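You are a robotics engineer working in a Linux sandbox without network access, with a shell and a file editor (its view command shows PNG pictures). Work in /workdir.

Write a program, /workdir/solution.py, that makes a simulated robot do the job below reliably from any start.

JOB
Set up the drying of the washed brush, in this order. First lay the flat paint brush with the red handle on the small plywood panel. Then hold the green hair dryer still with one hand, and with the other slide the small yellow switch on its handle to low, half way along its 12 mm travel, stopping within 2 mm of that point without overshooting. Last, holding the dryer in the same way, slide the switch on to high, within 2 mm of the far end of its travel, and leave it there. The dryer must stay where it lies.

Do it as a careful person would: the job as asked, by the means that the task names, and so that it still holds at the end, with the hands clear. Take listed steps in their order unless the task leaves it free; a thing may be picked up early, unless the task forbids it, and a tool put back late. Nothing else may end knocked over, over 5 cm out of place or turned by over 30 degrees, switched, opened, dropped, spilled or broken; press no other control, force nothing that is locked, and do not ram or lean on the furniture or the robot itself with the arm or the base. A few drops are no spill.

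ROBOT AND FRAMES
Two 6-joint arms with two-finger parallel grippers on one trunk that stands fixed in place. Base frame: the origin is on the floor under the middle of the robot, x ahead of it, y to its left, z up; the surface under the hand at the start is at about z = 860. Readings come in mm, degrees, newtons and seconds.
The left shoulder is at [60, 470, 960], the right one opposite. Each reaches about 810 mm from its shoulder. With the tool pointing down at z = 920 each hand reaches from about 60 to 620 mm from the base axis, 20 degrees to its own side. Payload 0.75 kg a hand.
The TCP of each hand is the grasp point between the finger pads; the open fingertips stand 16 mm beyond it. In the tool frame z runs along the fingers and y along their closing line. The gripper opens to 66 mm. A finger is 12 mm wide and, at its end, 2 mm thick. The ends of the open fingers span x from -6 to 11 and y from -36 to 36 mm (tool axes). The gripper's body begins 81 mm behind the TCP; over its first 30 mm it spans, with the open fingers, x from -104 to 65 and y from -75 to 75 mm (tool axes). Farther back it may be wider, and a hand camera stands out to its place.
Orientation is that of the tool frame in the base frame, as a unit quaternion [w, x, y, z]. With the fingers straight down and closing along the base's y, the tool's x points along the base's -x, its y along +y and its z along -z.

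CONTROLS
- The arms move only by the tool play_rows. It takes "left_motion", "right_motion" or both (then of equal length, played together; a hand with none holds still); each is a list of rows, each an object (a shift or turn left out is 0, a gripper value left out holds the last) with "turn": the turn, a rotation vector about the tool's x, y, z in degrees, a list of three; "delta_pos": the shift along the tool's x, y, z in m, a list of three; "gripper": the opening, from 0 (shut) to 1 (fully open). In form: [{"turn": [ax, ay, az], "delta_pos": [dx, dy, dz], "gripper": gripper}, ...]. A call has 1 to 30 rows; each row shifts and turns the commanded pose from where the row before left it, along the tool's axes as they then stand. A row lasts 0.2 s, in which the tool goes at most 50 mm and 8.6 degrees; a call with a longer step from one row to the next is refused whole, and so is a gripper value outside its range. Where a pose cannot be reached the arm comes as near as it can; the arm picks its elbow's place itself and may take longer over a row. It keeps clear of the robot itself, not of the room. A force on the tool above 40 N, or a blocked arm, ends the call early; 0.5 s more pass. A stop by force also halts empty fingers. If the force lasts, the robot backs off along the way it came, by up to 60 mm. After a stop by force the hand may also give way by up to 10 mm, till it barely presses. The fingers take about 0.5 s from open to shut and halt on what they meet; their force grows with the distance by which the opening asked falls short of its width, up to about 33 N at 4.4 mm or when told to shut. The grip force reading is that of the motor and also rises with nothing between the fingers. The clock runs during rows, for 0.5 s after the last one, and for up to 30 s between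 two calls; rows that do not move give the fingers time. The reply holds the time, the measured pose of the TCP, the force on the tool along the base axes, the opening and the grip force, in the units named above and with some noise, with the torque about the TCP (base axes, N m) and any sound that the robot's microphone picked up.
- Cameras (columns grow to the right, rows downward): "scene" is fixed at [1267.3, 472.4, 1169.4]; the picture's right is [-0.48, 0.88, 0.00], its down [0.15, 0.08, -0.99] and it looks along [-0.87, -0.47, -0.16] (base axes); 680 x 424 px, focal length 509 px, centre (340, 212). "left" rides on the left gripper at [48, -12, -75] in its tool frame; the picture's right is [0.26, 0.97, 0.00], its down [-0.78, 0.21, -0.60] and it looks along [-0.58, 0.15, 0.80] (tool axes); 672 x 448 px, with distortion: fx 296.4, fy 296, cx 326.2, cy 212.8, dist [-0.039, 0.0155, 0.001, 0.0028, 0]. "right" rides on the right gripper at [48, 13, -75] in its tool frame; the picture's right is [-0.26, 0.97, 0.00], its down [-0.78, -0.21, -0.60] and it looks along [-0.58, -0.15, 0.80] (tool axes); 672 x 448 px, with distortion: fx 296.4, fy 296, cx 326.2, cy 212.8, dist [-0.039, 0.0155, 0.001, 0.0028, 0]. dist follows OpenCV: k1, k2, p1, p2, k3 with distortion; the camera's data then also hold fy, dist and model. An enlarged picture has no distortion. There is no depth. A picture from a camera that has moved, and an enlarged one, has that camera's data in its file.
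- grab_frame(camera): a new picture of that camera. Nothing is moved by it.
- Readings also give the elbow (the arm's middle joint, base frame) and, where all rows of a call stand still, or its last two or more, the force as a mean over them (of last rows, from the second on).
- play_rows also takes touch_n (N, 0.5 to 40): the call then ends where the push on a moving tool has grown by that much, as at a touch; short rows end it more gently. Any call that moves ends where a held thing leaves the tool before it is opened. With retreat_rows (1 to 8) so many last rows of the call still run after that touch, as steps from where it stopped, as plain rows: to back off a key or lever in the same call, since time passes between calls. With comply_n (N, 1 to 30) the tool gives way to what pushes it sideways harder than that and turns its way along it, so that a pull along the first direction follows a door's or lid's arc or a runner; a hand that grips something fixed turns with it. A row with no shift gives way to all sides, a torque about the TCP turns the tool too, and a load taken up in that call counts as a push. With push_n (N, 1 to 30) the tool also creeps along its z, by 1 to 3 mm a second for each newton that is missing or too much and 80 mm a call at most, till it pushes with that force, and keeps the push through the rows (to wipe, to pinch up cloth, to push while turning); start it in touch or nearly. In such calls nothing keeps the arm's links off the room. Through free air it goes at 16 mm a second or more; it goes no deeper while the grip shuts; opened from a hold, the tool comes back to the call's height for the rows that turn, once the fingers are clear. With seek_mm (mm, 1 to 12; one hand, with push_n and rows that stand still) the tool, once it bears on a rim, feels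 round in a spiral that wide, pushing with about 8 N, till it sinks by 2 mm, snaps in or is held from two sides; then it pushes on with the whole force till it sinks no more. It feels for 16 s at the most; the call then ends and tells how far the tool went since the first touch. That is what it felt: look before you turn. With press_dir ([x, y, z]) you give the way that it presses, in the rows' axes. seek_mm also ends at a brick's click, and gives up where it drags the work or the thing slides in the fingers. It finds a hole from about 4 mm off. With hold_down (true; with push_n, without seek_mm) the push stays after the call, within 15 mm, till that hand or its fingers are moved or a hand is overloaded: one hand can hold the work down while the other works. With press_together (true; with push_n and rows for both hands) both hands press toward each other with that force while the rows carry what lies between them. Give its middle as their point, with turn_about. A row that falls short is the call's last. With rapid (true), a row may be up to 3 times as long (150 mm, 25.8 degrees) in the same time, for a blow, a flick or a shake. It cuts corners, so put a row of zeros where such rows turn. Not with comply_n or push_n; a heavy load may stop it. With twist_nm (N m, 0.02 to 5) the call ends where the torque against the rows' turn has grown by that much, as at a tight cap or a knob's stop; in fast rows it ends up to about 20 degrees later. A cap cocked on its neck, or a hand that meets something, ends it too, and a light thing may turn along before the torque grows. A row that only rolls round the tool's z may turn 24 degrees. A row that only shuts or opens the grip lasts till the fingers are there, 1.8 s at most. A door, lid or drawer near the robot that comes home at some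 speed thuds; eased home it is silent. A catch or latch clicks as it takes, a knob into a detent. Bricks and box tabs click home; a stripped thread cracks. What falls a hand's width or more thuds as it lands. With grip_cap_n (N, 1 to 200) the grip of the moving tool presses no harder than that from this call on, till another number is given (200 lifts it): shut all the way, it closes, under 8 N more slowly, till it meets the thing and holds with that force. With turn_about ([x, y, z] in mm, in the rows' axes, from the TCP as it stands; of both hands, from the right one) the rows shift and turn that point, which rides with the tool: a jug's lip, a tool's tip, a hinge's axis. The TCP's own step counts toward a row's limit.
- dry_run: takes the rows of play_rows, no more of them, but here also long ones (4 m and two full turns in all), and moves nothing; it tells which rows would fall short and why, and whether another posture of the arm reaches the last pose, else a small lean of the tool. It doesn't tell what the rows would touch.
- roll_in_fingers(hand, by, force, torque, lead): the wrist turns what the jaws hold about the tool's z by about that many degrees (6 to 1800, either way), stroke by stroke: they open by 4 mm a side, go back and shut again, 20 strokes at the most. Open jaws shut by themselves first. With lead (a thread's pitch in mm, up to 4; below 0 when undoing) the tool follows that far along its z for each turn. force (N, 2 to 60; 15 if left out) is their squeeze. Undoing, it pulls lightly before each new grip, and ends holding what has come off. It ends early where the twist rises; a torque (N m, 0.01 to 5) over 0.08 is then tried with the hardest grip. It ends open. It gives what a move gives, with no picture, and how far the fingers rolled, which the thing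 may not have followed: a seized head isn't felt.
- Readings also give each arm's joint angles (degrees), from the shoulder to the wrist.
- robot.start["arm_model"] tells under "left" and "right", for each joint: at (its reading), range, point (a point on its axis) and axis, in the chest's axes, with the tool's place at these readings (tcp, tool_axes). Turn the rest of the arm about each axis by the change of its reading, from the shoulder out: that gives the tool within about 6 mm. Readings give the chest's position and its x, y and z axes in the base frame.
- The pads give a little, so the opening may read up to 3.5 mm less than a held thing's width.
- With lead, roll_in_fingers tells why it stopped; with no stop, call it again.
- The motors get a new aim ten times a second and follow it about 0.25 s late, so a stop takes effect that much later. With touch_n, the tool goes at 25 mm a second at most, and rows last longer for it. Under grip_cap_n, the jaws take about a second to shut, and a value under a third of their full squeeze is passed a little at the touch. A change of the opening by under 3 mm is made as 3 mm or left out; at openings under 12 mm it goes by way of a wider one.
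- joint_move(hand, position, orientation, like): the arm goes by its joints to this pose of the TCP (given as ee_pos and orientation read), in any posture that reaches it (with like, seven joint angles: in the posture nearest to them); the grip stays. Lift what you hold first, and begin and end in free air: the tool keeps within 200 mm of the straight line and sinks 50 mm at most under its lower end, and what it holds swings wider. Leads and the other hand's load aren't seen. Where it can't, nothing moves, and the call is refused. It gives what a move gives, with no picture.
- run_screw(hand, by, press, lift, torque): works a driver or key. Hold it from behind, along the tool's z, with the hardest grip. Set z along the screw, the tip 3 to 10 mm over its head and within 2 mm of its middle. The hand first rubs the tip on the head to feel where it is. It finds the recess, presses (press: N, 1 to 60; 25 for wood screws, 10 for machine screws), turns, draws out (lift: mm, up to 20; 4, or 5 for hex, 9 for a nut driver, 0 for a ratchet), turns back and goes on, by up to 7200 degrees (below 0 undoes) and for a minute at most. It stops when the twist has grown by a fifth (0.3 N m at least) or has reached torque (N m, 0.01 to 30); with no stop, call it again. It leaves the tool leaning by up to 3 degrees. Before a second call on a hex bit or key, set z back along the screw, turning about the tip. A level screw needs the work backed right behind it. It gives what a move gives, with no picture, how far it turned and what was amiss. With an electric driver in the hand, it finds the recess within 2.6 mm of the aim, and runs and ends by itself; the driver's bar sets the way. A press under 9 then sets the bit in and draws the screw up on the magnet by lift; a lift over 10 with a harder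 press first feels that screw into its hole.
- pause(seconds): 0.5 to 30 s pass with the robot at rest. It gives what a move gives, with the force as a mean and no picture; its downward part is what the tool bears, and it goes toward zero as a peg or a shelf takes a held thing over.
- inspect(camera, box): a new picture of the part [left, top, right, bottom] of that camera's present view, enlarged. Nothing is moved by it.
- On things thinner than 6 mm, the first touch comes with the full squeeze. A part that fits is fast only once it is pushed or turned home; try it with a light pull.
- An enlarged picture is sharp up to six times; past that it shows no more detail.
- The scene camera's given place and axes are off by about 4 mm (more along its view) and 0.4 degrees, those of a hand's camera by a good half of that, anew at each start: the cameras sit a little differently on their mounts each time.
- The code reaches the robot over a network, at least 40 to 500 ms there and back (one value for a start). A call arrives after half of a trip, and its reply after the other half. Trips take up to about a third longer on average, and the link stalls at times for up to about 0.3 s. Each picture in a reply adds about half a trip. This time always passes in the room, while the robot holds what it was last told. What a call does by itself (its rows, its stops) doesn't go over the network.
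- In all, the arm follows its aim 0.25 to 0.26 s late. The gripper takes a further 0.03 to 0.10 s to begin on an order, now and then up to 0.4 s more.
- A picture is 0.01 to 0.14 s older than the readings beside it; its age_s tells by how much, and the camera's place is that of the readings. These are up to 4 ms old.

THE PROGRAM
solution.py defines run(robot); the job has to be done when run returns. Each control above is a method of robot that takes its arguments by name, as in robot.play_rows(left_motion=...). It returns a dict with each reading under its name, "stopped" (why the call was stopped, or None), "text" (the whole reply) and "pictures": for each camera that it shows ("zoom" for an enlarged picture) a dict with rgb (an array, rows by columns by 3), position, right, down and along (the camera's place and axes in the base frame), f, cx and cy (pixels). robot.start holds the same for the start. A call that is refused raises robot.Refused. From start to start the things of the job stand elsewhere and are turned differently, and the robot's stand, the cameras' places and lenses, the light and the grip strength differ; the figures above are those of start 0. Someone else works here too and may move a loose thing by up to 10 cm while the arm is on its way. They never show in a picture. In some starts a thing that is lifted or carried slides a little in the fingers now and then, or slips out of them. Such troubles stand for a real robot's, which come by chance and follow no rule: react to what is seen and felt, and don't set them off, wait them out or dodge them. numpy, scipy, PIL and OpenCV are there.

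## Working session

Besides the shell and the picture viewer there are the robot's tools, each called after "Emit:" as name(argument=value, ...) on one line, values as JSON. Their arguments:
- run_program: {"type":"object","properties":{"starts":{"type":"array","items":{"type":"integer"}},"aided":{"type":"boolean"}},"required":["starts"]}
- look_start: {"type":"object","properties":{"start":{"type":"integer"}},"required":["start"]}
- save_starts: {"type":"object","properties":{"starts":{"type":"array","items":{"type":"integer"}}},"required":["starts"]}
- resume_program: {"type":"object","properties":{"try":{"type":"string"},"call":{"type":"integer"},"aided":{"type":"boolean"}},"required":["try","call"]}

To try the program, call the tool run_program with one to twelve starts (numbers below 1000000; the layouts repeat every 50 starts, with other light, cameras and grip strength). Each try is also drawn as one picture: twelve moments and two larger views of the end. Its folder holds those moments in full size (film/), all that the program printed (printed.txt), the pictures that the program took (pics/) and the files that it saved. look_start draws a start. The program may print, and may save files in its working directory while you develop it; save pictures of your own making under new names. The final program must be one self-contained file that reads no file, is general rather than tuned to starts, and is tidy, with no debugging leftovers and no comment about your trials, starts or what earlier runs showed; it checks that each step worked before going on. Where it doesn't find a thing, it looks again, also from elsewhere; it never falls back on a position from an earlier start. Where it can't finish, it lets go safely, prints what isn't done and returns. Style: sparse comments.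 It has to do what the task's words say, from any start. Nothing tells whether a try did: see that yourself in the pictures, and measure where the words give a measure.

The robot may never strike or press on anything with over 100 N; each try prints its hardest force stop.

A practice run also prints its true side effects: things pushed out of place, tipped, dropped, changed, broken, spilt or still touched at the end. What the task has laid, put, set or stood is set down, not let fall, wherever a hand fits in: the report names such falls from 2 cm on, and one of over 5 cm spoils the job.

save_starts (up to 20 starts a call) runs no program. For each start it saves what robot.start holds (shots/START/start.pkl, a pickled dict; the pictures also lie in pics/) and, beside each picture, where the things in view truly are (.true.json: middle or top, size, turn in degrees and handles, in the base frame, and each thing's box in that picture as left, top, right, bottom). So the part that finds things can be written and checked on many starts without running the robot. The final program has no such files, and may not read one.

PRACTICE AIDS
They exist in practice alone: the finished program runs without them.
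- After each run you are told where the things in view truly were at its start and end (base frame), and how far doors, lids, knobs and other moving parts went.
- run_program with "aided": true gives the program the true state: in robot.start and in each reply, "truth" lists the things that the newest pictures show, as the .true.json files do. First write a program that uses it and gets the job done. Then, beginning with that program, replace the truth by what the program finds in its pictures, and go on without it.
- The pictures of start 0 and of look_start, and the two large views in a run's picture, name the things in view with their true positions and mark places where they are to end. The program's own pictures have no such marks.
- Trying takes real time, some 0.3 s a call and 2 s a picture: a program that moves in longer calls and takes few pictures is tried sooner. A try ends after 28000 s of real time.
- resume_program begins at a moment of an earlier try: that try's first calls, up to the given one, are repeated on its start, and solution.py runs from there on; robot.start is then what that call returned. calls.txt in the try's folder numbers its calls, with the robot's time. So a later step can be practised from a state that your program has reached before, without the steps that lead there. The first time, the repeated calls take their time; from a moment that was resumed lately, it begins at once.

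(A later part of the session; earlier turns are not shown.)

```bash
cd /workdir; cat src/d_arm.py
```

```text
# ---------------------------------------------------------------- arms

UPPER_ARM, FOREARM, HAND = math.hypot(60, 300), 300.0, 200.0
ELBOW_OFFSET = math.degrees(math.atan2(60, 300))
LOWEST, HIGHEST = np.array([-170, -100, 22, -170, -100, -170]), np.array([170, 69, 170, 170, 122, 170])
OPEN = 66.0
DOWN = rot(X, 180)
FINGER_BALLS = 8
STILL = {'delta_pos': [0, 0, 0]}


class Link:
    """The robot, with its newest readings."""

    def __init__(self, robot):
        self.robot, self.last = robot, robot.start

    def call(self, name, **arguments):
        try:
            reply = getattr(self.robot, name)(**arguments)
        except self.robot.Refused as refusal:
            raise Failed(f'{name} was refused: {refusal}')
        if 'left_ee_pos' in reply:
            self.last = reply
        return reply

    def picture(self, camera, box=None):
        if box is None:
            return self.call('grab_frame', camera=camera)['pictures'][camera]
        return self.call('inspect', camera=camera, box=box)['pictures']['zoom']


class Arm:
    """Poses and joints are true ones: the readings plus joint offsets that are learnt from what the camera sees."""

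    def __init__(self, link, name):
        self.link, self.name = link, name
        self.side = 1 if name == 'left' else -1
        self.shoulder = np.array(link.last['chest position']) + [60, 470 * self.side, 0]
        self.offsets = np.zeros(6)
        self.aim = self.reading
        picture = link.last['pictures'][name]
        self.white = white_of(picture['rgb'])
        self.wide = View(picture, self.white)
        self.lens = self.reading.inv @ self.wide.camera
        self.backdrop, self.calibrated = 0 * picture['rgb'], False
        self.calibrate(picture)
        self.other = None
        self.held = None

    def read(self, key):
        return self.link.last[f'{self.name}_{key}']

    @property
    def reading(self):
        return Pose(self.read('ee_pos'), Rotation.from_quat(np.roll(self.read('orientation'), -1)).as_matrix())

    @property
    def joints(self):
        return np.delete(self.read('joint angles'), 2) * [-self.side, 1, 1, -self.side, 1, -self.side] + self.offsets

    @property
    def pose(self):
        return self.tool(self.joints) @ self.tool(self.joints - self.offsets).inv @ self.reading

    @property
    def width(self):
        return self.read('gripper_width')

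    def links(self, q):
        base = rot(Z, q[0])
        elbow = self.shoulder + UPPER_ARM * (base @ rot(Y, q[1] + ELBOW_OFFSET))[:, 2]
        forearm = base @ rot(Y, q[1] + q[2])
        wrist = elbow + FOREARM * forearm[:, 2]
        R = forearm @ rot(Z, q[3]) @ rot(Y, q[4]) @ rot(Z, q[5])
        return elbow, wrist, Pose(wrist + HAND * R[:, 2], R)

    def tool(self, q):
        return self.links(q)[2]

    def balls(self, q=None, width=None, held=None):
        """The arm's balls, the fingers' first, and those of the brush if its pose in the hand is given."""
        elbow, wrist, tool = self.links(self.joints if q is None else q)
        half = (self.width if width is None else width) / 2
        own = [(x, side * (half + y), z, r) for x, y, z, r in ((3.5, 1.5, 11, 6), (3, 5, -3, 9), (2, 9, -22, 14), (2, 15, -50, 22))
               for side in (1, -1)] + [(54, -12 * self.side, -84, 21)]
        forearm = np.c_[np.linspace(wrist, elbow, 6)[1:], np.full(5, 38)]
        load = [moved_balls(tool @ held, BRUSH_BALLS)] if held else []
        return np.vstack([moved_balls(tool, np.vstack([own, HAND_BALLS])), forearm] + load)

    def solve(self, pose, roll=0.0):
        """Joint angles for a pose with the elbow up and the forearm's roll near the given one; None out of reach."""
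        w = pose.back(HAND).p - self.shoulder
        d = np.linalg.norm(w)
        if not 100 < d < UPPER_ARM + FOREARM:
            return None
        lean = math.degrees(math.atan2(math.hypot(w[0], w[1]), w[2]))
        a = math.degrees(math.acos((UPPER_ARM ** 2 + d * d - FOREARM ** 2) / (2 * UPPER_ARM * d)))
        b = math.degrees(math.acos((FOREARM ** 2 + d * d - UPPER_ARM ** 2) / (2 * FOREARM * d)))
        M = (rot(Z, heading(w)) @ rot(Y, lean + b)).T @ pose.R
        wrist = [heading(M[:2, 2]), math.degrees(math.acos(min(1, max(-1, M[2, 2])))), heading((-M[2, 0], M[2, 1]))]
        if abs(wrap(wrist[0] - roll)) > 120:
            wrist = [wrap(wrist[0] + 180), -wrist[1], wrap(wrist[2] + 180)]
        return np.array([heading(w), lean - a - ELBOW_OFFSET, a + b + ELBOW_OFFSET, *wrist])

    def postures(self, poses):
        """Joint angles for poses that follow one another; None unless all are within reach and limits."""
        found = []
        for pose in poses:
            q = self.solve(pose, found[-1][3] if found else 0)
            if q is None or (q - self.offsets < LOWEST).any() or (q - self.offsets > HIGHEST).any():
                return None
            if found and abs(q - found[-1]).max() > 60:
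                return None
            found.append(q)
        return found

    def strain(self, q):
        """Grows near the joints' ends, with the arm stretched out and with the wrist straight."""
        return float(np.maximum([40 - q[2], q[1] - 60, 25 - abs(q[4]), q[4] - 112, abs(q[5]) - 160], 0).sum()) / 10

    def slope(self, pose):
        """How a pose that rides with the tool shifts and turns with each joint."""
        q = self.joints
        return np.column_stack([pose.twist(self.tool(q + 0.1 * e) @ self.tool(q).inv @ pose) / 0.1 for e in np.eye(6)])

    def play(self, poses, pace=30, turn=8):
        """Leads the commanded pose through poses that are given as they would be read."""
        path = []
        for a, b in zip([self.aim] + poses, poses):
            n = math.ceil(max(*np.divide(a.gap(b), (pace, turn)), 1))
            path += [a.twisted(a.twist(b) * k / n) for k in range(1, n + 1)]
        for i in range(0, len(path), 30):
            part = path[i:i + 30]
            steps = [a.inv @ b for a, b in zip([self.aim] + part, part)]
            rows = [{'delta_pos': list(step.p / 1000), 'turn': list(to_vector(step.R))} for step in steps]
            stopped = self.link.call('play_rows', **{self.name + '_motion': rows})['stopped']
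            self.aim = self.reading if stopped else part[-1]
            if stopped:
                raise Failed(f'the {self.name} arm was stopped: {stopped}')

    def swing(self, postures):
        q0, path = self.solve(self.aim, self.joints[3]), []
        if q0 is None:
            q0 = self.joints - self.offsets
        for q1 in np.array(postures) - self.offsets:
            for n in itertools.count(1):
                part = [path[-1] if path else self.aim] + [self.tool(q) for q in np.linspace(q0, q1, n + 1)[1:]]
                if n > 90 or all(np.less(a.gap(b), (30, 8)).all() for a, b in zip(part, part[1:])):
                    break
            q0, path = q1, path + part[1:]
        self.play(path + path[-1:])

    def nudge(self, shift, turn=(0, 0, 0), pace=15):
        self.play([self.aim.twisted(np.r_[shift, turn])], pace, 4)

    def settle(self, goal, mm, tries=15):
        """Adds to the command what the tool lacks of the goal; at last without the shoulder, which moves in jerks."""
        for _ in range(tries):
            miss = self.pose.twist(goal)
            far, turned = self.pose.gap(goal)
            if far < mm and turned < 2.5:
                return
            if not np.less(self.aim.gap(self.reading), (40, 8)).all():
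                self.play([self.reading])
                break
            if far < 4.5 and turned < 2.5:
                weight = np.array([1, 1, 1, 0.5, 0.5, 0.5])
                slope = self.slope(self.pose) * weight[:, None] * [1, 0, 1, 1, 1, 1]
                turns = np.linalg.solve(slope.T @ slope + 0.2 * np.eye(6), slope.T @ (weight * miss))
                self.play([self.aim @ self.tool(self.joints).inv @ self.tool(self.joints + turns)])
            else:
                self.nudge(0.8 * miss[:3], 0.8 * miss[3:])
        if np.linalg.norm(self.pose.p - goal.p) > mm + 3:
            raise Failed(f'the {self.name} hand does not get to its place')

    def lower(self, goal, force, beyond):
        """Comes down from some way above the goal till the push has grown by the force; tells whether it did."""
        free, before = [], self.pose.p[2]
        for _ in range(50):
            miss, push = self.pose.twist(goal), self.read('force')[2]
            moving, before = before - self.pose.p[2] > 1, self.pose.p[2]
            if moving:
                free.append(push)
            if push > 28 or (miss[2] > -14 and free and push > np.median(free[-4:]) + force):
                return True
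            if miss[2] > beyond:
                break
            miss *= 0.6 * moving * np.array([1, 1, 0, 1, 1, 1])
            self.nudge(miss[:3] - np.clip((before - goal.p[2] - 6) / 3, 2, 8) * Z, miss[3:])
        return False

    def jaws(self, mm, force=200):
        rows = [{'gripper': mm / OPEN}, STILL, STILL, STILL]
        self.link.call('play_rows', **{self.name + '_motion': rows}, grip_cap_n=force)

    def see(self, around=None):
        """The hand camera's view, enlarged on some points if these are given."""
        box = None
        if around is not None:
            self.wide.camera = self.pose @ self.lens
            box = self.wide.box(around, 6)
        picture = self.link.picture(self.name, box)
        if box is None:
            self.calibrate(picture)
        view = View(picture, self.white, self.pose @ self.lens)
        view.hide(placed(fingers(self.width, 62), self.pose), int(1 + view.f / 100))
        view.hide_balls(self.other.balls())
        return view

    def calibrate(self, picture):
        """Finds how the camera sits on its mount from the open fingertips, against the brightest of all backgrounds."""
        if self.calibrated or self.width < OPEN - 0.5:
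            return
        self.backdrop = np.maximum(self.backdrop, picture['rgb'])
        view = View({**picture, 'rgb': self.backdrop}, self.white, self.lens)
        pose = Pose()
        for reaches in ((8, 5, 3), (2, 1, 1)):
            view.hidden = view.paint(placed(fingers(OPEN, 62, 22), pose))
            fit = Fit([view], fingers(OPEN), pose, near(Pose(), 4, 0.05), reaches)
            pose = fit.pose
        if fit.shows('finger', 30, 0.5):
            self.lens = self.lens.shifted(-pose.p)
        self.calibrated = fit.shows('finger', 60, 0.9)
```

```bash
cd /workdir; cat src/e_room.py src/f_brush.py
```

```text
# ---------------------------------------------------------------- finding things and moving among them

class Robot:
    def __init__(self, robot):
        self.link = Link(robot)
        self.left, self.right = Arm(self.link, 'left'), Arm(self.link, 'right')
        self.left.other, self.right.other = self.right, self.left
        self.white = white_of(robot.start['pictures']['scene']['rgb'])
        self.brush = Thing('brush', BRUSH, 'red', 8)
        self.panel = Thing('panel', PANEL, 'wood', 18)
        self.dryer = Thing('dryer', DRYER, 'green', 47, DRYER_SLOPE, 8.6)
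        self.doubt = np.diag([1.3, 1.2, 1.5, 3, 2.2, 2] * 2 + [0] * 6) ** 2  # of both arms' joint offsets and a thing's pose

    def dryer_balls(self):
        return moved_balls(self.dryer.pose, DRYER_BALLS)

    def room(self, balls, touching=()):
        """The least gap between an arm's balls and the room; the fingers may touch what is named."""
        gaps = {'table': balls[:, 2] - balls[:, 3] - TABLE,
                'far corner': box_gaps(balls, Pose(), (560, 390, 0), (2000, 2000, TABLE + 200))}
        if self.dryer.pose:
            gaps['dryer'] = ball_gaps(balls, self.dryer_balls())
        if self.panel.pose:
            gaps['panel'] = box_gaps(balls, self.panel.pose, (-125, -100, -18), (125, 100, 17))
        return min(gap[FINGER_BALLS * (name in touching):].min() for name, gap in gaps.items())

    def go(self, arm, goal):
        """Swings to a posture, raising the arm on the way as far as it takes to keep clear."""
        others = arm.other.balls(held=arm.other.held)

        def gap(q):
            balls = arm.balls(q, held=arm.held)
            return min(self.room(balls), ball_gaps(balls, others).min())

        start, routes = arm.joints, []
        ends = gap(start), gap(goal)
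        for first, last in sorted(itertools.product((0, 4, 8, 14, 22, 32), repeat=2), key=sum):
            route = [start, start - first * np.eye(6)[1], goal - last * np.eye(6)[1], goal]
            path = np.vstack([np.linspace(a, b, 2 + int(abs(a - b).max() / 5)) for a, b in zip(route, route[1:])])
            away = [abs(path - end).max(1) for end in (start, goal)]
            need = np.minimum(35, np.minimum(ends[0] + 1.5 * away[0], ends[1] + 1.5 * away[1]))
            routes.append((min(gap(q) - least for q, least in zip(path, need)), route))
            if routes[-1][0] > -2:
                break
        spare, route = max(routes, key=lambda r: r[0])
        if spare < -20:
            raise Failed(f'there is no clear way for the {arm.name} arm')
        arm.swing([q for q, before in zip(route[1:], route) if (q != before).any()])

    def park(self, arm):
        goal = arm.solve(Pose((330, 470 * arm.side, TABLE + 240), rot(Y, 180)))
        if abs(arm.joints - goal)[:5].max() > 8:
            self.go(arm, np.r_[goal[:5], np.clip(arm.joints[5], -160, 160)])

    def calibrate(self, arm):
        """Rolls the hand on till both fingertips have shown against the bright table."""
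        for roll in (30, -60, 90, -120, 150):
            if not arm.calibrated:
                self.go(arm, arm.joints + roll * np.eye(6)[5])
                arm.see()

    def withdraw(self, arm, opening=True):
        """Opens the hand and, if it is near anything, draws it back."""
        if opening and arm.width < OPEN - 1:
            arm.jaws(OPEN)
        balls = arm.balls()
        if min(self.room(balls), ball_gaps(balls, arm.other.balls(held=arm.other.held)).min()) < 60:
            arm.nudge(-45 * arm.pose.R[:, 2] + 25 * Z)

    def hover(self, arm, point, distance, tried=()):
        """Brings the point into the part of the hand camera's picture that the fingers leave free."""
        ray, others, options = unit(arm.lens.R @ [0, -0.29, 1]), arm.other.balls(), []
        for lean, yaw in itertools.product((-20, 0, 15, 30, 45, 60), range(0, 360, 30)):
            R = rot(Z, heading(point - arm.shoulder)) @ rot(Y, -lean) @ rot(Z, yaw) @ DOWN
            for q in arm.postures([Pose(point - R @ (arm.lens.p + distance * ray), R)]) or ():
                balls = arm.balls(q)
                if min(self.room(balls), ball_gaps(balls, others).min()) > 40 and all((R @ ray) @ way < 0.94 for way in tried):
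                    options.append((arm.strain(q) + 6 * (R @ ray)[2] + abs(q - arm.joints).max() / 150, q, R @ ray))
        if not options:
            raise Failed(f'the {arm.name} hand has no view of {point.round()}')
        _, q, way = min(options, key=lambda option: option[0])
        self.go(arm, q)
        return way

    def overview(self):
        view = View(self.link.picture('scene'), self.white)
        for arm in (self.left, self.right):
            view.hide_balls(arm.balls())
        return view

    def spot(self, thing, view=None):
        """Finds a thing roughly: by the scene camera, or else by searching the table with the hands."""
        view = view or self.overview()
        fit = thing.find(view, 1, 6)
        thing.mark = fit and self.mark(view, thing, fit)
        for arm, y in itertools.product((self.right, self.left), (-50, 150, 350, 550)):
            if fit is None and not arm.held:
                self.park(arm.other)
                self.hover(arm, np.array([470, y * arm.side, TABLE]), 380)
                fit = thing.find(arm.see(), 4, 20)
        if fit is None:
            raise Failed(f'the {thing.name} is not to be seen')
        thing.pose = thing.resting(fit.pose)

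    def mark(self, view, thing, fit):
        return view.on_plane(view.project(fit.pose.p), TABLE + thing.height)

    def has_moved(self, thing):
        """Asks the scene camera whether a thing has moved since it last saw it, and follows it if so."""
        view = self.overview()
        fit = thing.find(view, 1, 6)
        if fit is None or thing.mark is None:
            return False
        shift = self.mark(view, thing, fit) - thing.mark
        if np.linalg.norm(shift) < 12:
            return False
        thing.pose, thing.mark = thing.resting(Pose(thing.pose.p + shift, fit.pose.R)), thing.mark + shift
        return True

    def look_at(self, arm, thing, distance):
        """Finds a thing with a hand camera, if need be from several sides; gives the view and the pose seen."""
        self.park(arm.other)
        tried = []
        for _ in range(3):
            tried.append(self.hover(arm, thing.pose(thing.middle), distance, tried))
            view = arm.see()
            fit = thing.find(view, 3, 15)
            if fit and np.linalg.norm((fit.pose(thing.middle) - thing.pose(thing.middle))[:2]) < 45:
                return view, fit.pose
            if fit:
                thing.pose, tried = thing.resting(fit.pose), []
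            else:
                self.spot(thing)
        raise Failed(f'the {arm.name} hand does not see the {thing.name}')

    def assume(self, thing, seen):
        """Forgets all about a thing's pose but that it rests on the table."""
        thing.pose = thing.resting(seen)
        axes = np.kron(np.eye(2), rot(Z, thing.pose.yaw)) * [100, 100, 2, 0.4, 0.4 + thing.rock / 2, 30]
        self.doubt[12:] = self.doubt[:, 12:] = 0
        self.doubt[12:, 12:] = axes @ axes.T

    def learn(self, arm, thing, seen):
        """Refines the joint offsets and the thing's pose from a sight of it, unless that is too far off."""
        slope = np.hstack([arm.slope(seen) * (arm is each) for each in (self.left, self.right)] + [-np.eye(6)])
        self.doubt[:12, :12] += 0.2 ** 2 * np.eye(12)
        weight = np.linalg.inv(slope @ self.doubt @ slope.T + np.diag([1.5, 1.5, 2, 0.8, 0.8, 0.8]) ** 2)
        miss, gain = seen.twist(thing.pose), self.doubt @ slope.T @ weight
        if miss @ weight @ miss > 35:
            return False
        left, right, own = np.split(gain @ miss, 3)
        self.left.offsets, self.right.offsets = self.left.offsets + left, self.right.offsets + right
        thing.pose = thing.pose.twisted(own)
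        self.doubt -= gain @ slope @ self.doubt
        return True

    def survey(self, thing, distance, *arms):
        """Finds where a thing rests, which also shows how far the hands are from their readings."""
        for k, arm in enumerate(arms):
            seen = self.look_at(arm, thing, distance)[1]
            if not (k and self.learn(arm, thing, seen)):
                self.assume(thing, seen)
                self.learn(arm, thing, seen)

    def look_round(self):
        view = self.overview()
        for thing in (self.dryer, self.panel):
            self.spot(thing, view)
        for arm in (self.left, self.right):
            self.calibrate(arm)
        self.survey(self.panel, 380, self.left)
        self.survey(self.dryer, 300, self.left, self.right)

    def track(self, arm, thing, seen, mm, degrees):
        """Refines the pose at which the hand sees a thing."""
        view, shifts = arm.see(), np.array([0 * X, X, -X, Y, -Y]) * 1.5 * mm
        fits = [Fit([view], thing.shape, seen @ Pose(shift), near(seen, mm, degrees), (1.5 * mm, mm, 4, 2.5, 1.5)) for shift in shifts]
        fit = max(fits, key=lambda fit: sum(fit.count.values()) - fit.pose.gap(seen)[0] / mm)
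        if not (fit.shows(thing.colour, 15) or fit.shows('yellow', 15) and fit.shows('plate', 15)):
            raise Failed(f'the {thing.name} is not where the {arm.name} hand saw it')
        return fit.pose


# ---------------------------------------------------------------- the brush

ENDS = {'handle': (-76, 0, 30.3), 'ferrule': (36, 180, 50.5)}  # place along the brush, the camera's heading, width
LEANS = (25, 18, 32, 10, 2, -10)


def brush_grip(end, lean):
    """The tool in the brush's frame, leaning away from the other end, with its fingertips level with the underside."""
    x, facing, _ = ENDS[end]
    R = rot(Z, facing) @ rot(Y, -lean) @ DOWN
    return Pose((x, 0, 5 * abs(R[2, 0]) - 8) - R @ (3.7, 0, 16), R)


def way_in(grip):
    """Two poses from which the camera sees the middle of the brush, and the grip itself."""
    return [grip @ Pose((25, 0, -90)), grip @ Pose((10, 0, -30)), grip]


def finger_gap(cord, end, opening):
    """How far the cord keeps from the fingertips and the space between them."""
    return np.maximum(abs(cord[:, 0] - ENDS[end][0]) - 8, abs(cord[:, 1]) - opening / 2 - 2).min()


def pulls(cord, end):
    """Level shifts that draw the brush out from under the cord, with their costs, best first."""
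    found, width = [], ENDS[end][2]
    least = min(finger_gap(cord, end, width), 8) - 1
    for angle in range(0, 360, 15):
        swept = under = brush_gaps(cord) < 6
        for mm in range(0, 201, 10):
            shift = mm * rot(Z, angle)[:, 0]
            gaps = brush_gaps(cord - shift)
            swept = swept | (gaps < 0)
            if finger_gap(cord - shift, end, width) < least:
                break
            if gaps.min() > (15 if mm else 7):
                found.append((mm / 50 + np.sum(swept & ~under) / 40, shift))
                break
    return sorted(found, key=lambda option: option[0]) + [(20, 0 * X)]


class BrushJob:
    def __init__(self, robot):
        self.robot, self.brush, self.panel = robot, robot.brush, robot.panel
        self.left, self.right = robot.left, robot.right
        self.end, self.laid = None, False

    def run(self):
        for _ in range(10):
            try:
                if not (self.left.held or self.right.held):
                    self.pick()
                if self.right.held:
                    self.hand_over()
                self.set_down()
                self.check_laid()
                return
            except Failed as trouble:
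                print(f'Brush: {trouble}.')
                self.recover()
        raise Failed('the brush could not be brought to the panel')

    def recover(self):
        for arm in (self.left, self.right):
            if arm.width < 8:
                arm.held = None
            if not arm.held:
                with contextlib.suppress(Failed):
                    self.robot.withdraw(arm)
                    self.robot.park(arm)

    def give_up(self):
        """Puts a brush that is still held back where it lay, and takes the hands away."""
        self.recover()
        for arm in (self.left, self.right):
            with contextlib.suppress(Failed):
                if arm.held:
                    goal = self.brush.pose @ arm.held.inv
                    for q in arm.postures([goal.shifted(45 * Z)]) or ():
                        self.robot.go(arm, q)
                    self.release(arm, arm.pose.shifted((goal.p - arm.pose.p) * Z))

    def check_laid(self):
        view, panel = self.robot.look_at(self.left, self.panel, 380)
        self.panel.pose = self.brush.pose = self.panel.resting(panel)
        fit = self.brush.find(view, 2, 20)
        if fit is None or (abs(panel.inv(fit.pose([(-100, 0, 0), (100, 20, 0), (100, -20, 0)]))) > (128, 103, 35)).any():
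            raise Failed('the brush does not lie on the panel')
        self.laid = True

    def grips(self, arm, seen, cord):
        """Ways to take the brush, best first: the end, the grip, the opening, and the pull that frees it."""
        options = []
        for end, (_, _, width) in ENDS.items():
            opening = np.clip(2 * finger_gap(cord, end, 0) - 8, width + 12, min(OPEN, width + 20))
            crowded, ways_out = max(0, 4 - finger_gap(cord, end, opening)) / 2, pulls(cord, end)
            for lean, turn in itertools.product(LEANS, (0, -8, 8)):
                grip = brush_grip(end, lean).twisted([0, 0, 0, 0, 0, turn])
                for cost, pull in ways_out:
                    out = seen @ Pose(pull + 8 * Z) @ grip
                    postures = arm.postures(way_in(seen @ grip) + [out, out.shifted(45 * Z)])
                    if postures is None:
                        continue
                    gap = min(self.robot.room(arm.balls(q, opening), ('table', 'panel')) for q in postures)
                    pushed = ball_gaps(moved_balls(seen @ Pose(pull), BRUSH_BALLS), self.robot.dryer_balls()).min()
                    if gap > 6 and (pushed > 10 or not pull.any()):
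                        cost += max(map(arm.strain, postures)) + abs(lean - 22) / 8 + abs(turn) / 3 + max(0, 30 - gap) / 6
                        options.append((cost + crowded + (end == 'ferrule'), end, grip, opening, pull))
                        break
        return [option[1:] for option in sorted(options, key=lambda option: option[0])]

    def pick(self):
        robot = self.robot
        robot.spot(self.brush)
        for arm in (self.left, self.right) if self.brush.pose.p[1] > -120 else (self.right,):
            view, seen = robot.look_at(arm, self.brush, 390)
            self.brush.pose = seen
            for end, grip, opening, pull in self.grips(arm, seen, find_cord(view, seen, robot.dryer.pose)):
                if self.placings(grip.inv) if arm is self.left else self.meeting(end, grip.inv):
                    return self.lift(arm, end, grip, opening, pull)
        raise Failed('neither hand has a way to take the brush')

    def lift(self, arm, end, grip, opening, pull):
        robot, seen = self.robot, self.brush.pose
        robot.go(arm, arm.postures(way_in(seen @ grip))[0])
        for pose, mm in zip(way_in(grip), (8, 4)):
            arm.settle(seen @ pose, 3)
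            seen = robot.track(arm, self.brush, seen, mm, 1.5)
        if not np.less(seen.gap(self.brush.pose), (25, 10)).all():
            raise Failed('the brush has been moved')
        arm.jaws(opening)
        arm.settle((seen @ grip).shifted(28 * Z), 2.5)
        if arm.lower(seen @ grip, 6, 6):
            arm.nudge(6 * Z)
        self.take(arm, end, seen)
        start = arm.pose.shifted(8 * Z)
        for share in np.linspace(0, 1, 1 + math.ceil(np.linalg.norm(pull) / 25))[1:]:
            arm.settle(start.shifted(share * (seen.R @ pull) * [1, 1, 0]), 7)
        arm.nudge(45 * Z, pace=10)
        self.check(arm)

    def take(self, arm, end, seen):
        arm.jaws(0)
        if not -6 < arm.width - ENDS[end][2] < 3:
            raise Failed(f'the {arm.name} hand has missed the {end}')
        self.end, arm.held = end, arm.pose.inv @ seen

    def check(self, arm):
        if arm.width < 8:
            raise Failed(f'the brush has slipped out of the {arm.name} hand')

    def takings(self, end, brush, giving):
        """Ways for the left hand to take an end of the brush from the right one: cost, first posture and grip."""
        left, others = self.left, self.right.balls(giving, OPEN)
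        for lean in (10, 16, 22, 28, 34, 42):
            grip = brush_grip(end, lean)
            postures = left.postures(way_in(brush @ grip))
            if postures:
                balls = np.vstack([left.balls(q, OPEN) for q in postures])
                gap, apart = self.robot.room(balls), ball_gaps(balls, others).min()
                if gap > 5 and apart > 10:
                    tight = max(0, 40 - apart) / 6 + max(0, 25 - gap) / 2 + max(0, 65 - postures[0][2]) / 12
                    yield max(map(left.strain, postures)) + tight + abs(lean - 22) / 12, postures[0], grip

    def meeting(self, end, held):
        """The lowest good place for the left hand to take the other end: the postures of both arms, and that end."""
        other, options = next(name for name in ENDS if name != end), []
        for z in range(50, 160, 15):
            for x, y, turn in itertools.product((370, 420, 470), (-60, 0, 60, 120), (-20, 0, 20)):
                brush = Pose((x, y, TABLE + z), rot(Z, 90 + ENDS[end][1] + turn))
                giving = self.right.postures([brush @ held.inv, (brush @ held.inv).back(60)])
                if giving and self.robot.room(self.right.balls(giving[0], OPEN, held)) > 25:
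                    cost = max(map(self.right.strain, giving)) + abs(x - 430) / 100 + z / 40
                    options += [(cost + more, giving[0], taking, other) for more, taking, _ in self.takings(other, brush, giving[0])]
            best = min(options, key=lambda option: option[0], default=None)
            if best and best[0] < 2 + z / 40:
                break
        return best and best[1:]

    def hand_over(self):
        robot, left, right = self.robot, self.left, self.right
        plan = self.meeting(self.end, right.held)
        if plan is None:
            raise Failed('there is no place for the hands to meet')
        giving, taking, end = plan
        robot.go(right, giving)
        right.settle(right.tool(giving), 5)
        self.check(right)
        robot.go(left, taking)
        seen = robot.track(left, self.brush, right.pose @ right.held, 12, 3)
        right.held = right.pose.inv @ seen
        options = list(self.takings(end, seen, right.joints))
        if not options:
            raise Failed('the left hand cannot reach the brush')
        grip = min(options, key=lambda option: option[0])[2]
        for pose in way_in(grip)[:2]:
            left.settle(seen @ pose, 3)
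            seen = robot.track(left, self.brush, seen, 5, 2)
        self.check(right)
        left.settle((seen @ grip).back(-2), 1.5)
        self.take(left, end, seen)
        right.held = None
        robot.withdraw(right)
        robot.park(right)
        self.check(left)

    def placings(self, held):
        """Poses of the left hand that lay the brush in the middle of the panel, best first."""
        options = []
        for facing, turn in itertools.product((0, 180), range(-36, 37, 12)):
            goal = self.panel.pose @ Pose(8 * Z, rot(Z, facing + turn)) @ held.inv
            postures = self.left.postures([goal.shifted(45 * Z), goal, goal.back(70)])
            if postures:
                gap = min(self.robot.room(self.left.balls(q, OPEN), ('panel',)) for q in postures)
                if gap > 8:
                    cost = max(map(self.left.strain, postures)) + abs(turn) / 20 + max(0, 35 - gap) / 6
                    options.append((cost + abs(postures[0] - self.left.joints).max() / 150, goal, postures[0]))
        return sorted(options, key=lambda option: option[0])

    def set_down(self):
        robot, arm = self.robot, self.left
        for _ in range(3):
            options = self.placings(arm.held)
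            if not options:
                raise Failed('the left hand cannot reach the panel')
            _, goal, start = options[0]
            robot.go(arm, start)
            self.check(arm)
            if not robot.has_moved(self.panel):
                break
        arm.settle(goal.shifted(40 * Z), 5)
        self.release(arm, goal)

    def release(self, arm, goal):
        arm.lower(goal, 6, 15)
        arm.nudge(5 * Z)
        arm.held = None
        self.robot.withdraw(arm)
        self.robot.park(arm)
```

```bash
cd /workdir; cat src/g_switch.py src/h_main.py dev/m3.py dev/dbg.py; cat /tmp/plan2.py /tmp/plan3.py
```

```text
# ---------------------------------------------------------------- the switch

LOW, HIGH = 6.0, 12.0
TIP_HEIGHT, RUN_UP = 3.0, 4.0


class Hold:
    """A way to hold the dryer: the tool in its frame, and the width that the fingers pinch (0 if they press down, shut)."""

    def __init__(self, cost, tool, width):
        self.cost, self.tool, self.width = cost, tool, width

    def way_in(self, dryer):
        pose = dryer @ self.tool
        if self.width:
            return [pose.back(90), pose.back(40), pose]
        return [pose.back(60).shifted(45 * Z), pose.shifted(40 * Z), pose]


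def holds(arm, dryer):
    for facing, lean, roll in itertools.product((0, 180), range(-20, 71, 10), range(-45, 46, 15)):
        R = rot(X, roll) @ rot(Y, -lean) @ rot(Z, facing) @ DOWN
        yield Hold(abs(lean - 30) / 40 + abs(roll) / 40 + facing / 180, Pose((-106, BARREL_Y, BARREL_Z) - R @ (3.7, 0, 5), R), 54)
    for facing, lean, roll in itertools.product((90, -90), range(10, 61, 10), (-16, -8, 0, 8, 16)):
        R = rot(Y, roll) @ rot(X, lean) @ rot(Z, facing) @ DOWN
        yield Hold(1 + abs(lean - 35) / 40 + abs(roll) / 15, Pose((0, -70, BARREL_Z) - R @ (3.7, 0, 6), R), 38)
    firm = (-110, -30) if dryer.R[2, 0] > 0.07 else (-20, 25)  # where a press doesn't rock it
    for x in (26, 10, -12, -35, -60, -85, -118):
        top = dryer((x, BARREL_Y, BARREL_Z)) + Z * np.interp(x, *np.transpose(BARREL[::-1]))
        rocks = max(firm[0] - x, x - firm[1], 0)
        for aside, lean, facing in itertools.product((-50, -25, 0, 25, 50), (20, 35, 50, 60, 68, 75), range(0, 360, 90)):
            R = rot(Z, heading(top - arm.shoulder) + aside) @ rot(Y, -lean) @ rot(Z, facing) @ DOWN
            low = min(fingers(0, 0)[0][2] @ R.T, key=lambda point: point[2])
            tip = np.r_[(R @ (3.7, 0, 16))[:2], low[2]]
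            yield Hold(7 + min(rocks / 5, 6) + lean / 50 + (facing > 0), dryer.inv @ Pose(top - tip, R), 0)


class Push:
    """A way to push the switch with one finger as the grip closes (way -1) or opens (way 1), while the arm rests."""

    def __init__(self, way, facing, yaw, pitch, aside):
        R = rot(Z, yaw) @ rot(X, -way * pitch) @ rot(Y, aside) @ rot(Z, facing) @ DOWN
        self.way, self.side = way, way * np.sign(R[1, 1])
        self.width = 44.0 if way < 0 else 13.0
        finger = np.vstack([fingers(0, d, d)[int(self.side < 0)][2] for d in range(8)])
        height = finger @ R[2] - min(finger @ R[2])
        low = finger[height < 3.5] @ R.T
        self.lead = np.array([low[:, 0].mean(), low[:, 1].max(), low[:, 2].min()]) @ R
        stroke = self.side * way * R[:, 1]
        at = (0, SWITCH_BACK, TIP_HEIGHT) - RUN_UP * stroke - 4 * stroke * [1, 0, 1]
        self.tool = Pose(at - R @ self.tip(self.width), R)
        points = self.tool(np.vstack([cloud for d in range(0, 64, 6) for _, _, cloud in fingers(self.width, d, d)]))
        radius = np.interp(points[:, 0], *np.transpose(BARREL[::-1]))
        self.gap = min(np.hypot(points[:, 1] - BARREL_Y, points[:, 2] - BARREL_Z) - radius)
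        steep = unit(self.tool((48, 0, -75)))[2]
        self.cost = (1 + way) + (yaw / 16) ** 2 + pitch / 5 + (aside / 30) ** 2 + max(0, 0.7 - steep) * 8 + max(0, 8 - self.gap) / 2

    def tip(self, width):
        return self.lead + self.side * width / 2 * Y

    def way_in(self, dryer):
        return [(dryer @ self.tool).back(mm) for mm in (95, 40, 0)]


PUSHES = [push for push in itertools.starmap(Push, itertools.product(
    (-1, 1), (0, 180), range(-24, 25, 8), (0, 5, 10), range(-56, 57, 8))) if push.gap > 3]


class SwitchJob:
    def __init__(self, robot):
        self.robot, self.dryer = robot, robot.dryer
        self.holder = self.slider = self.hold = self.push = self.seen = None
        self.slide, self.width, self.was_low = 0.0, OPEN, False

    def run(self):
        for _ in range(5):
            try:
                self.plan()
                self.take_hold()
                self.reach_switch()
                if not self.was_low:
                    self.set_low()
                self.set_high()
                return
            except Failed as trouble:
                print(f'Switch: {trouble}.')
            finally:
                self.let_go()
        raise Failed('the switch could not be set')

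    def let_go(self):
        if self.slider:
            for arm in (self.slider, self.holder):
                self.robot.withdraw(arm, opening=arm is self.holder and self.hold.width > 0)
                self.robot.park(arm)
                arm.jaws(OPEN)
        self.holder = self.slider = None

    def plan(self):
        """Looks at the dryer with both hands, so that they agree on its place, and shares out the work."""
        robot, dryer = self.robot, self.dryer
        robot.spot(dryer)
        robot.survey(dryer, 300, robot.right, robot.left)
        options = [option for arm in (robot.left, robot.right) for option in self.pairs(arm)]
        if not options:
            raise Failed('the two hands cannot both reach the dryer')
        _, self.holder, self.hold, self.push = min(options, key=lambda option: option[0])
        self.slider = self.holder.other

    def feasible(self, arm, ways, width):
        for way in ways:
            postures = arm.postures(way.way_in(self.dryer.pose))
            if postures:
                balls = [arm.balls(q, width(way)) for q in postures]
                gap = min(self.robot.room(each, ('dryer',)) for each in balls)
                if gap > 5:
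                    yield way.cost + max(map(arm.strain, postures)) + max(0, 20 - gap) / 5, way, balls

    def pairs(self, holder):
        pushes = self.feasible(holder.other, PUSHES, lambda push: push.width)
        pushes = sorted(pushes, key=lambda option: option[0])[:150]
        grips = self.feasible(holder, holds(holder, self.dryer.pose), lambda hold: hold.width and OPEN)
        if pushes:
            swept = np.vstack([np.vstack(balls) for _, _, balls in pushes])
            for cost, hold, balls in sorted(grips, key=lambda option: option[0])[:120]:
                apart = ball_gaps(swept, balls[-1]).reshape(len(pushes), -1).min(1)
                costs = cost + np.array([option[0] for option in pushes]) + np.maximum(0, 40 - apart) / 6 + 1e3 * (apart < 15)
                if costs.min() < 1e3:
                    yield costs.min(), holder, hold, pushes[costs.argmin()][1]

    def take_hold(self):
        robot, arm, hold = self.robot, self.holder, self.hold
        robot.park(self.slider)
        seen = self.dryer.pose
        robot.go(arm, arm.postures(hold.way_in(seen))[0])
        seen = robot.track(arm, self.dryer, seen, 8, 2)
        arm.settle(hold.way_in(seen)[1], 3)
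        seen = robot.track(arm, self.dryer, seen, 4, 1)
        if hold.width:
            arm.settle(seen @ hold.tool, 1.2)
            arm.jaws(0, 16)
            if abs(arm.width - hold.width) > 7:
                raise Failed('the fingers have missed the dryer')
        else:
            arm.jaws(0)
            arm.settle(hold.way_in(seen)[1], 2)
            if not arm.lower(seen @ hold.tool, 7, 22):
                raise Failed('the fingers do not bear on the dryer')

    def reach_switch(self):
        """Sets the pushing fingertip just behind the switch, lower than its top."""
        robot, arm, push = self.robot, self.slider, self.push
        self.seen, self.width = self.dryer.pose, push.width
        arm.jaws(self.width)
        robot.go(arm, arm.postures(push.way_in(self.seen))[0])
        self.seen = robot.track(arm, self.dryer, self.seen, 8, 2)
        self.watch(7)
        for back, mm in ((40, 3), (14, 2.5), (0, 1.8), (0, 1.5), (0, 1.5)):
            arm.settle((self.seen @ push.tool).back(back), mm)
            self.watch(4)
            x, y, z = self.seen.inv(arm.pose(push.tip(self.width))) - push.tool(push.tip(self.width))
            if abs(x) < 2.5 and abs(y) < 2.5 and z < 2:
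                return
        raise Failed('the finger does not get behind the switch')

    def watch(self, reach):
        """Measures the dryer's pose and the switch's travel in an enlarged picture."""
        view = self.slider.see(self.seen(block((-22, 22), (-14, 28), (0,))))
        fit = Fit([view], DRYER, self.seen, near(self.seen, 4, 1), (reach, reach / 2), self.slide)
        fits = [Fit([view], DRYER, fit.pose, near(self.seen, 4, 1), (2, 1, 0.5), slide) for slide in (fit.slide, 0, 4, 8, 12)]
        fit = max(fits, key=lambda fit: fit.count.get('yellow', 0) + fit.count.get('plate', 0))
        if not (fit.shows('yellow', 12) and fit.shows('plate', 12, 0.5) and -1 < fit.slide < HIGH + 1):
            raise Failed('the switch is not in sight')
        self.seen, self.slide = fit.pose, fit.slide

    def tip(self):
        return self.seen.inv(self.slider.pose(self.push.tip(self.width)))

    def advance(self, mm):
        """Moves the pushing finger along the slide, by no less than the grip's smallest step."""
        self.width = np.clip(self.width + self.push.way * math.copysign(max(2 * abs(mm), 3.1), mm), 12.5, OPEN)
        self.slider.jaws(self.width)

    def push_to(self, goal, short):
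        """Pushes in even steps, looking after each, till the switch is near its goal; then leaves it to come to rest."""
        start, gap = self.seen, SWITCH_BACK + self.slide - self.tip()[1]
        self.advance(gap + 1)
        for _ in range(8):
            self.watch(4)
            rest = goal - self.slide
            if rest < short or self.seen.gap(start)[0] > 8 or self.tip()[1] > SWITCH_BACK + self.slide + 6:
                break
            self.advance(rest / max(1, rest // 1.6))
        self.advance(-3)
        self.robot.link.call('pause', seconds=2.5)
        self.watch(4)

    def set_low(self):
        for _ in range(3):
            if self.slide < LOW - 1.4:
                self.push_to(LOW - 0.2, 0.9)
        if self.slide < LOW - 1.8:
            raise Failed('the switch does not stay at low')
        if self.slide > LOW + 2:
            print(f'Not done: the switch went past low, to {self.slide:.1f} mm.')
        self.was_low = True

    def set_high(self):
        for _ in range(3):
            if self.slide < HIGH - 1.2:
                self.push_to(HIGH, 0.9)
        if self.slide < HIGH - 1.8:
            raise Failed('the switch does not stay at high')


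# ---------------------------------------------------------------- the job

def attempt(step, times=3):
    for left in reversed(range(times)):
        try:
            return step()
        except Failed:
            if not left:
                raise


def run(robot):
    robot = Robot(robot)
    brush, switch = BrushJob(robot), SwitchJob(robot)
    try:
        attempt(robot.look_round)
        brush.run()
        switch.run()
        print(f'Done: the brush lies on the panel and the switch is at {switch.slide:.1f} mm.')
    except Failed as trouble:
        brush.give_up()
        steps = {'the brush on the panel': brush.laid, 'the switch to low': switch.was_low, 'the switch to high': False}
        print(f'Stopped, as {trouble}. Not done: {", ".join(step for step, done in steps.items() if not done)}.')
def run(robot):
    r = Robot(robot)
    r.look_round()
    SwitchJob(r).run()
    print('done')
import pickle, time
np.set_printoptions(precision=1, suppress=True, linewidth=200)
LOG, TRUTH, BRIEF = [], {}, []
import builtins
_DBG = open('dbg.txt', 'w')
def print(*a, **k):
    builtins.print(*a, file=_DBG, flush=True)
    if not str(a[0]).startswith(' ') or 'stopped' in str(a[0]): BRIEF.append('c%d ' % NCALL[0] + ' '.join(map(str, a))[:200])
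_call = Link.call
NCALL = [0]
def _logged(self, name, **kw):
    r = _call(self, name, **kw); NCALL[0] += 1
    TRUTH.update({t['name']: t for t in r.get('truth', [])})
    if r.get('stopped'): print('   [stopped]', NCALL[0], r['stopped'], r['text'][:600])
    if 'sound' in r.get('text', '').lower() or 'heard' in r.get('text', '').lower(): print('   [sound]', NCALL[0], [l for l in r['text'].split('\n') if 'sound' in l.lower() or 'heard' in l.lower()])
    if r.get('pictures'):
        pic = dict(list(r['pictures'].values())[0]); pic['jpg'] = cv2.imencode('.jpg', pic.pop('rgb'), [1, 97])[1]
        LOG.append(dict(cam=kw['camera'], zoom=name == 'inspect', pic=pic, state={k: v for k, v in self.last.items() if k not in ('pictures', 'text', 'truth', 'arm_model')}, truth=dict(TRUTH)))
    return r
Link.call = _logged
def true_poses(T):
    out={}
    if 'paint brush' in T: b=T['paint brush']; out['brush']=Pose(b['centre'],rot(Z,b['yaw']))
    if 'plywood painting panel' in T: b=T['plywood painting panel']; out['panel']=Pose(np.add(b['centre'],[0,0,9]),rot(Z,b['yaw']))
    if 'hair dryer' in T:
        b=T['hair dryer']; rock=0 if b['tilt']<=8 else math.sqrt(b['tilt']**2-7.8**2)
        R=rot(Z,b['yaw'])@rot(X,7.7)@rot(Y,-rock); out['dryer']=Pose(np.array(b['centre'])+R@[41.6,-13,16],R)
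    return out
_init = Link.__init__
def _init2(self, robot):
    _init(self, robot); TRUTH.update({t['name']: t for t in robot.start.get('truth', [])})
Link.__init__ = _init2
def _draw(view, shape, fit):
    im = (255 * (np.clip(view.sharp, 0, 255) / 255.) ** 0.75).astype(np.uint8); im[view.hidden > 0] = im[view.hidden > 0] // 2 + np.array([0, 0, 60], np.uint8)
    if fit:
        for c, P, n in outline(view, shape, fit.pose, fit.slide):
            for u in view.project(P): cv2.circle(im, tuple(int(k) for k in u * 8), 6, (255, 0, 255), -1, cv2.LINE_AA, 3)
    return im
NFIT = [0]
def _report(tag, name, view, shape, fit):
    NFIT[0] += 1
    cv2.imwrite('f%03d_%s_%s.jpg' % (NFIT[0], tag, name), _draw(view, shape, fit)[..., ::-1])
    t = true_poses(TRUTH).get(name)
    if fit is None: print('  f%03d c%d %s %s NONE' % (NFIT[0], NCALL[0], tag, name)); return
    if view.f > 500 and name == 'dryer' and tag == 'fit' and min(fit.share.get('yellow', 0), fit.share.get('plate', 0)) > 0.65: return
    print('  f%03d c%d %s %s' % (NFIT[0], NCALL[0], tag, name), fit.pose.p, '%.1f' % fit.pose.yaw, 'up', np.degrees(fit.pose.R[2, :2]), 'err', t and t.twist(fit.pose), {k: (v, round(fit.share[k], 2)) for k, v in fit.count.items()}, flush=True)
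_find = Thing.find
INFIND = [0]
def _find2(self, view, *a):
    INFIND[0] = 1
    try: f = _find(self, view, *a)
    finally: INFIND[0] = 0
    _report('find', self.name, view, self.shape, f); return f
Thing.find = _find2
_fit = Fit.__init__
FITS = []
def _fit2(self, views, shape, *a, **k):
    _fit(self, views, shape, *a, **k)
    name = 'brush' if shape is BRUSH else 'dryer' if shape is DRYER else 'panel' if shape is PANEL else None
    if name and not INFIND[0]: FITS.append((name, views[-1], shape, self))
Fit.__init__ = _fit2
def _reporting(cls, name):
    f = getattr(cls, name)
    def g(self, *a, **k):
        FITS.clear(); r = None
        try:
            r = f(self, *a, **k); return r
        finally:
            pose = r or getattr(self, 'seen', None)
            if FITS: _report('fit', *max(FITS, key=lambda t: 1e4 * (t[3].pose is pose) + sum(t[3].count.values())))
    setattr(cls, name, g)
_reporting(Robot, 'track'); _reporting(SwitchJob, 'watch')
def _trace(cls, name, after=None):
    f = getattr(cls, name)
    def g(self, *a, **k):
        t = time.process_time(); c = NCALL[0]
        r = f(self, *a, **k)
        print(' %s c%d-%d %.1fs' % (name, c, NCALL[0], time.process_time() - t), after(self, r, *a, **k) if after else '', flush=True)
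        return r
    setattr(cls, name, g)
_trace(Arm, 'settle', lambda s, r, goal, *a, **k: f'{s.name} miss {s.pose.twist(goal)} lag {s.aim.twist(s.reading)[:3]}')
_trace(Arm, 'lower', lambda s, r, *a, **k: f'{s.name} {r} tip {s.pose([3.7, 0, 16])} F {s.read("force")}')
_trace(Arm, 'jaws', lambda s, r, *a, **k: f'{s.name} {a} w {s.width} F {s.read("grip_force")}')
_trace(Robot, 'learn', lambda s, r, arm, t, seen: f'{r} {arm.name} {t.name} L {s.left.offsets} R {s.right.offsets} up {np.degrees(t.pose.R[2, :2])} err {true_poses(TRUTH).get(t.name, Pose()).twist(t.pose)} lens {arm.lens.p} {arm.calibrated}')
_trace(Robot, 'go', lambda s, r, arm, q: f'{arm.name} {q} miss {arm.pose.twist(arm.tool(q))[:3]} w {arm.width}')
def _sw(s, r, *a):
    t = TRUTH.get('hair dryer switch', {}); d = TRUTH.get('hair dryer', {})
    return f"w {s.width:.1f}/{s.slider.width} tip {s.tip()} s {s.slide:.2f} true {t.get('now')} off {s.tip()[1] - s.slide:.1f} dryer {d.get('centre')} {d.get('yaw')} {d.get('tilt')}"
_trace(SwitchJob, 'watch', _sw)
_trace(SwitchJob, 'plan', lambda s, r: f'holder {s.holder.name} w {s.hold.width} cost {s.hold.cost:.1f} at {s.hold.tool.p} z {s.hold.tool.R[:, 2]} push {s.push.way} {s.push.cost:.1f} x {s.push.tool.R[:, 0]} z {s.push.tool.R[:, 2]}')
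_trace(SwitchJob, 'push_to', lambda s, r, *a: BRIEF.append('s=%.1f/%s' % (s.slide, TRUTH.get('hair dryer switch', {}).get('now'))))
_trace(SwitchJob, 'take_hold', lambda s, r: BRIEF.append('hold %s %d/%.0f' % (s.holder.name, s.hold.width, s.holder.width)))
_trace(BrushJob, 'check_laid', lambda s, r: BRIEF.append('laid c%d' % NCALL[0]))
_trace(BrushJob, 'lift', lambda s, r, arm, end, grip, opening, pull: (pull.any() and BRIEF.append(f'pull {pull[:2]}'), opening))
_trace(BrushJob, 'take', lambda s, r, arm, end, seen: (BRIEF.append(f'{arm.name} {end}'), f'{arm.name} {end} in hand {arm.held.inv([3.7, 0, 16])}', 'true', arm.pose([3.7, 0, 16]) - true_poses(TRUTH).get('brush', Pose()).p))
_cord = find_cord
def find_cord(view, brush, dryer):
    C = _cord(view, brush, dryer); im = _draw(view, BRUSH, None)
    for u in view.project(brush(C[:-1])): cv2.circle(im, tuple(int(k) for k in u * 8), 6, (0, 255, 0), -1, cv2.LINE_AA, 3)
    cv2.imwrite('f%03d_cord.jpg' % NFIT[0], im[..., ::-1]); print('  cord gap', brush_gaps(C).min(), {e: finger_gap(C, e, ENDS[e][2]) for e in ENDS}); return C
_run = run
def run(robot):
    try: _run(robot)
    finally:
        pickle.dump(LOG, open('log.pkl', 'wb')); builtins.print(' | '.join(BRIEF))
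exec(open('/workdir/dev/util.py').read())
for f in ('d_arm','e_room','f_brush','g_switch'): exec(open(f'/workdir/src/{f}.py').read())
class Fake:
    def __init__(s,st): s.start=pickle.load(open(f'/workdir/shots/{st}/start.pkl','rb'))
def world(st):
    r=Robot(Fake(st)); T={x['name']:x for x in json.load(open(f'/workdir/shots/{st}/pics/000_scene.true.json'))['things']}; tp=true_poses(T)
    for t in (r.brush,r.panel,r.dryer): t.pose=tp[t.name]
    return r
def plan(r):
    j=SwitchJob(r); o=[x for a in (r.left,r.right) for x in j.pairs(a)]
    if not o: return 'NONE'
    c,h,hold,push=min(o,key=lambda x:x[0]); D=r.dryer.pose
    qh=h.postures(hold.way_in(D))[-1]; qs=h.other.postures(push.way_in(D))[2]
    return '%.1f %s w%d hc %.1f at %s z %s q %s | push c %.1f oh %.2f x %s z %s q %s apart %.0f'%(c,h.name,hold.width,hold.cost,hold.tool.p.round(),hold.tool.R[:,2].round(1),qh.round(),push.cost,0,push.R[:,0].round(1),push.R[:,2].round(1),qs.round(),ball_gaps(h.balls(qh,hold.width and 66),h.other.balls(qs,0)).min())
if __name__=='__main__':
  for st in range(20):
    r=world(st); t=time.time(); print(st,plan(r),'%.1fs'%(time.time()-t))
exec(open('/tmp/plan2.py').read().split('def plan')[0])
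import random
def plan(r):
    j=SwitchJob(r); o=[x for a in (r.left,r.right) for x in j.pairs(a)]
    if not o: return 'NONE'
    c,h,hold,push=min(o,key=lambda x:x[0]); D=r.dryer.pose
    qh=h.postures(hold.way_in(D))[-1]; qs=h.other.postures(push.way_in(D))[2]
    return '%.1f %s w%d hc %.1f q %s | way %d c %.1f gap %.0f x %s y %s z %s q %s apart %.0f'%(c,h.name,hold.width,hold.cost,qh.round(),push.way,push.cost,push.gap,push.tool.R[:,0].round(1),push.tool.R[:,1].round(1),push.tool.R[:,2].round(1),qs.round(),ball_gaps(h.balls(qh,hold.width and 66),h.other.balls(qs,push.width)).min())
if __name__=='__main__':
  print(len(PUSHES))
  for st in range(20):
    r=world(st); t=time.time(); print(st,r.dryer.pose.p[:2].round(),round(r.dryer.pose.yaw),plan(r).replace('. ',' '),'%.1fs'%(time.time()-t))
```

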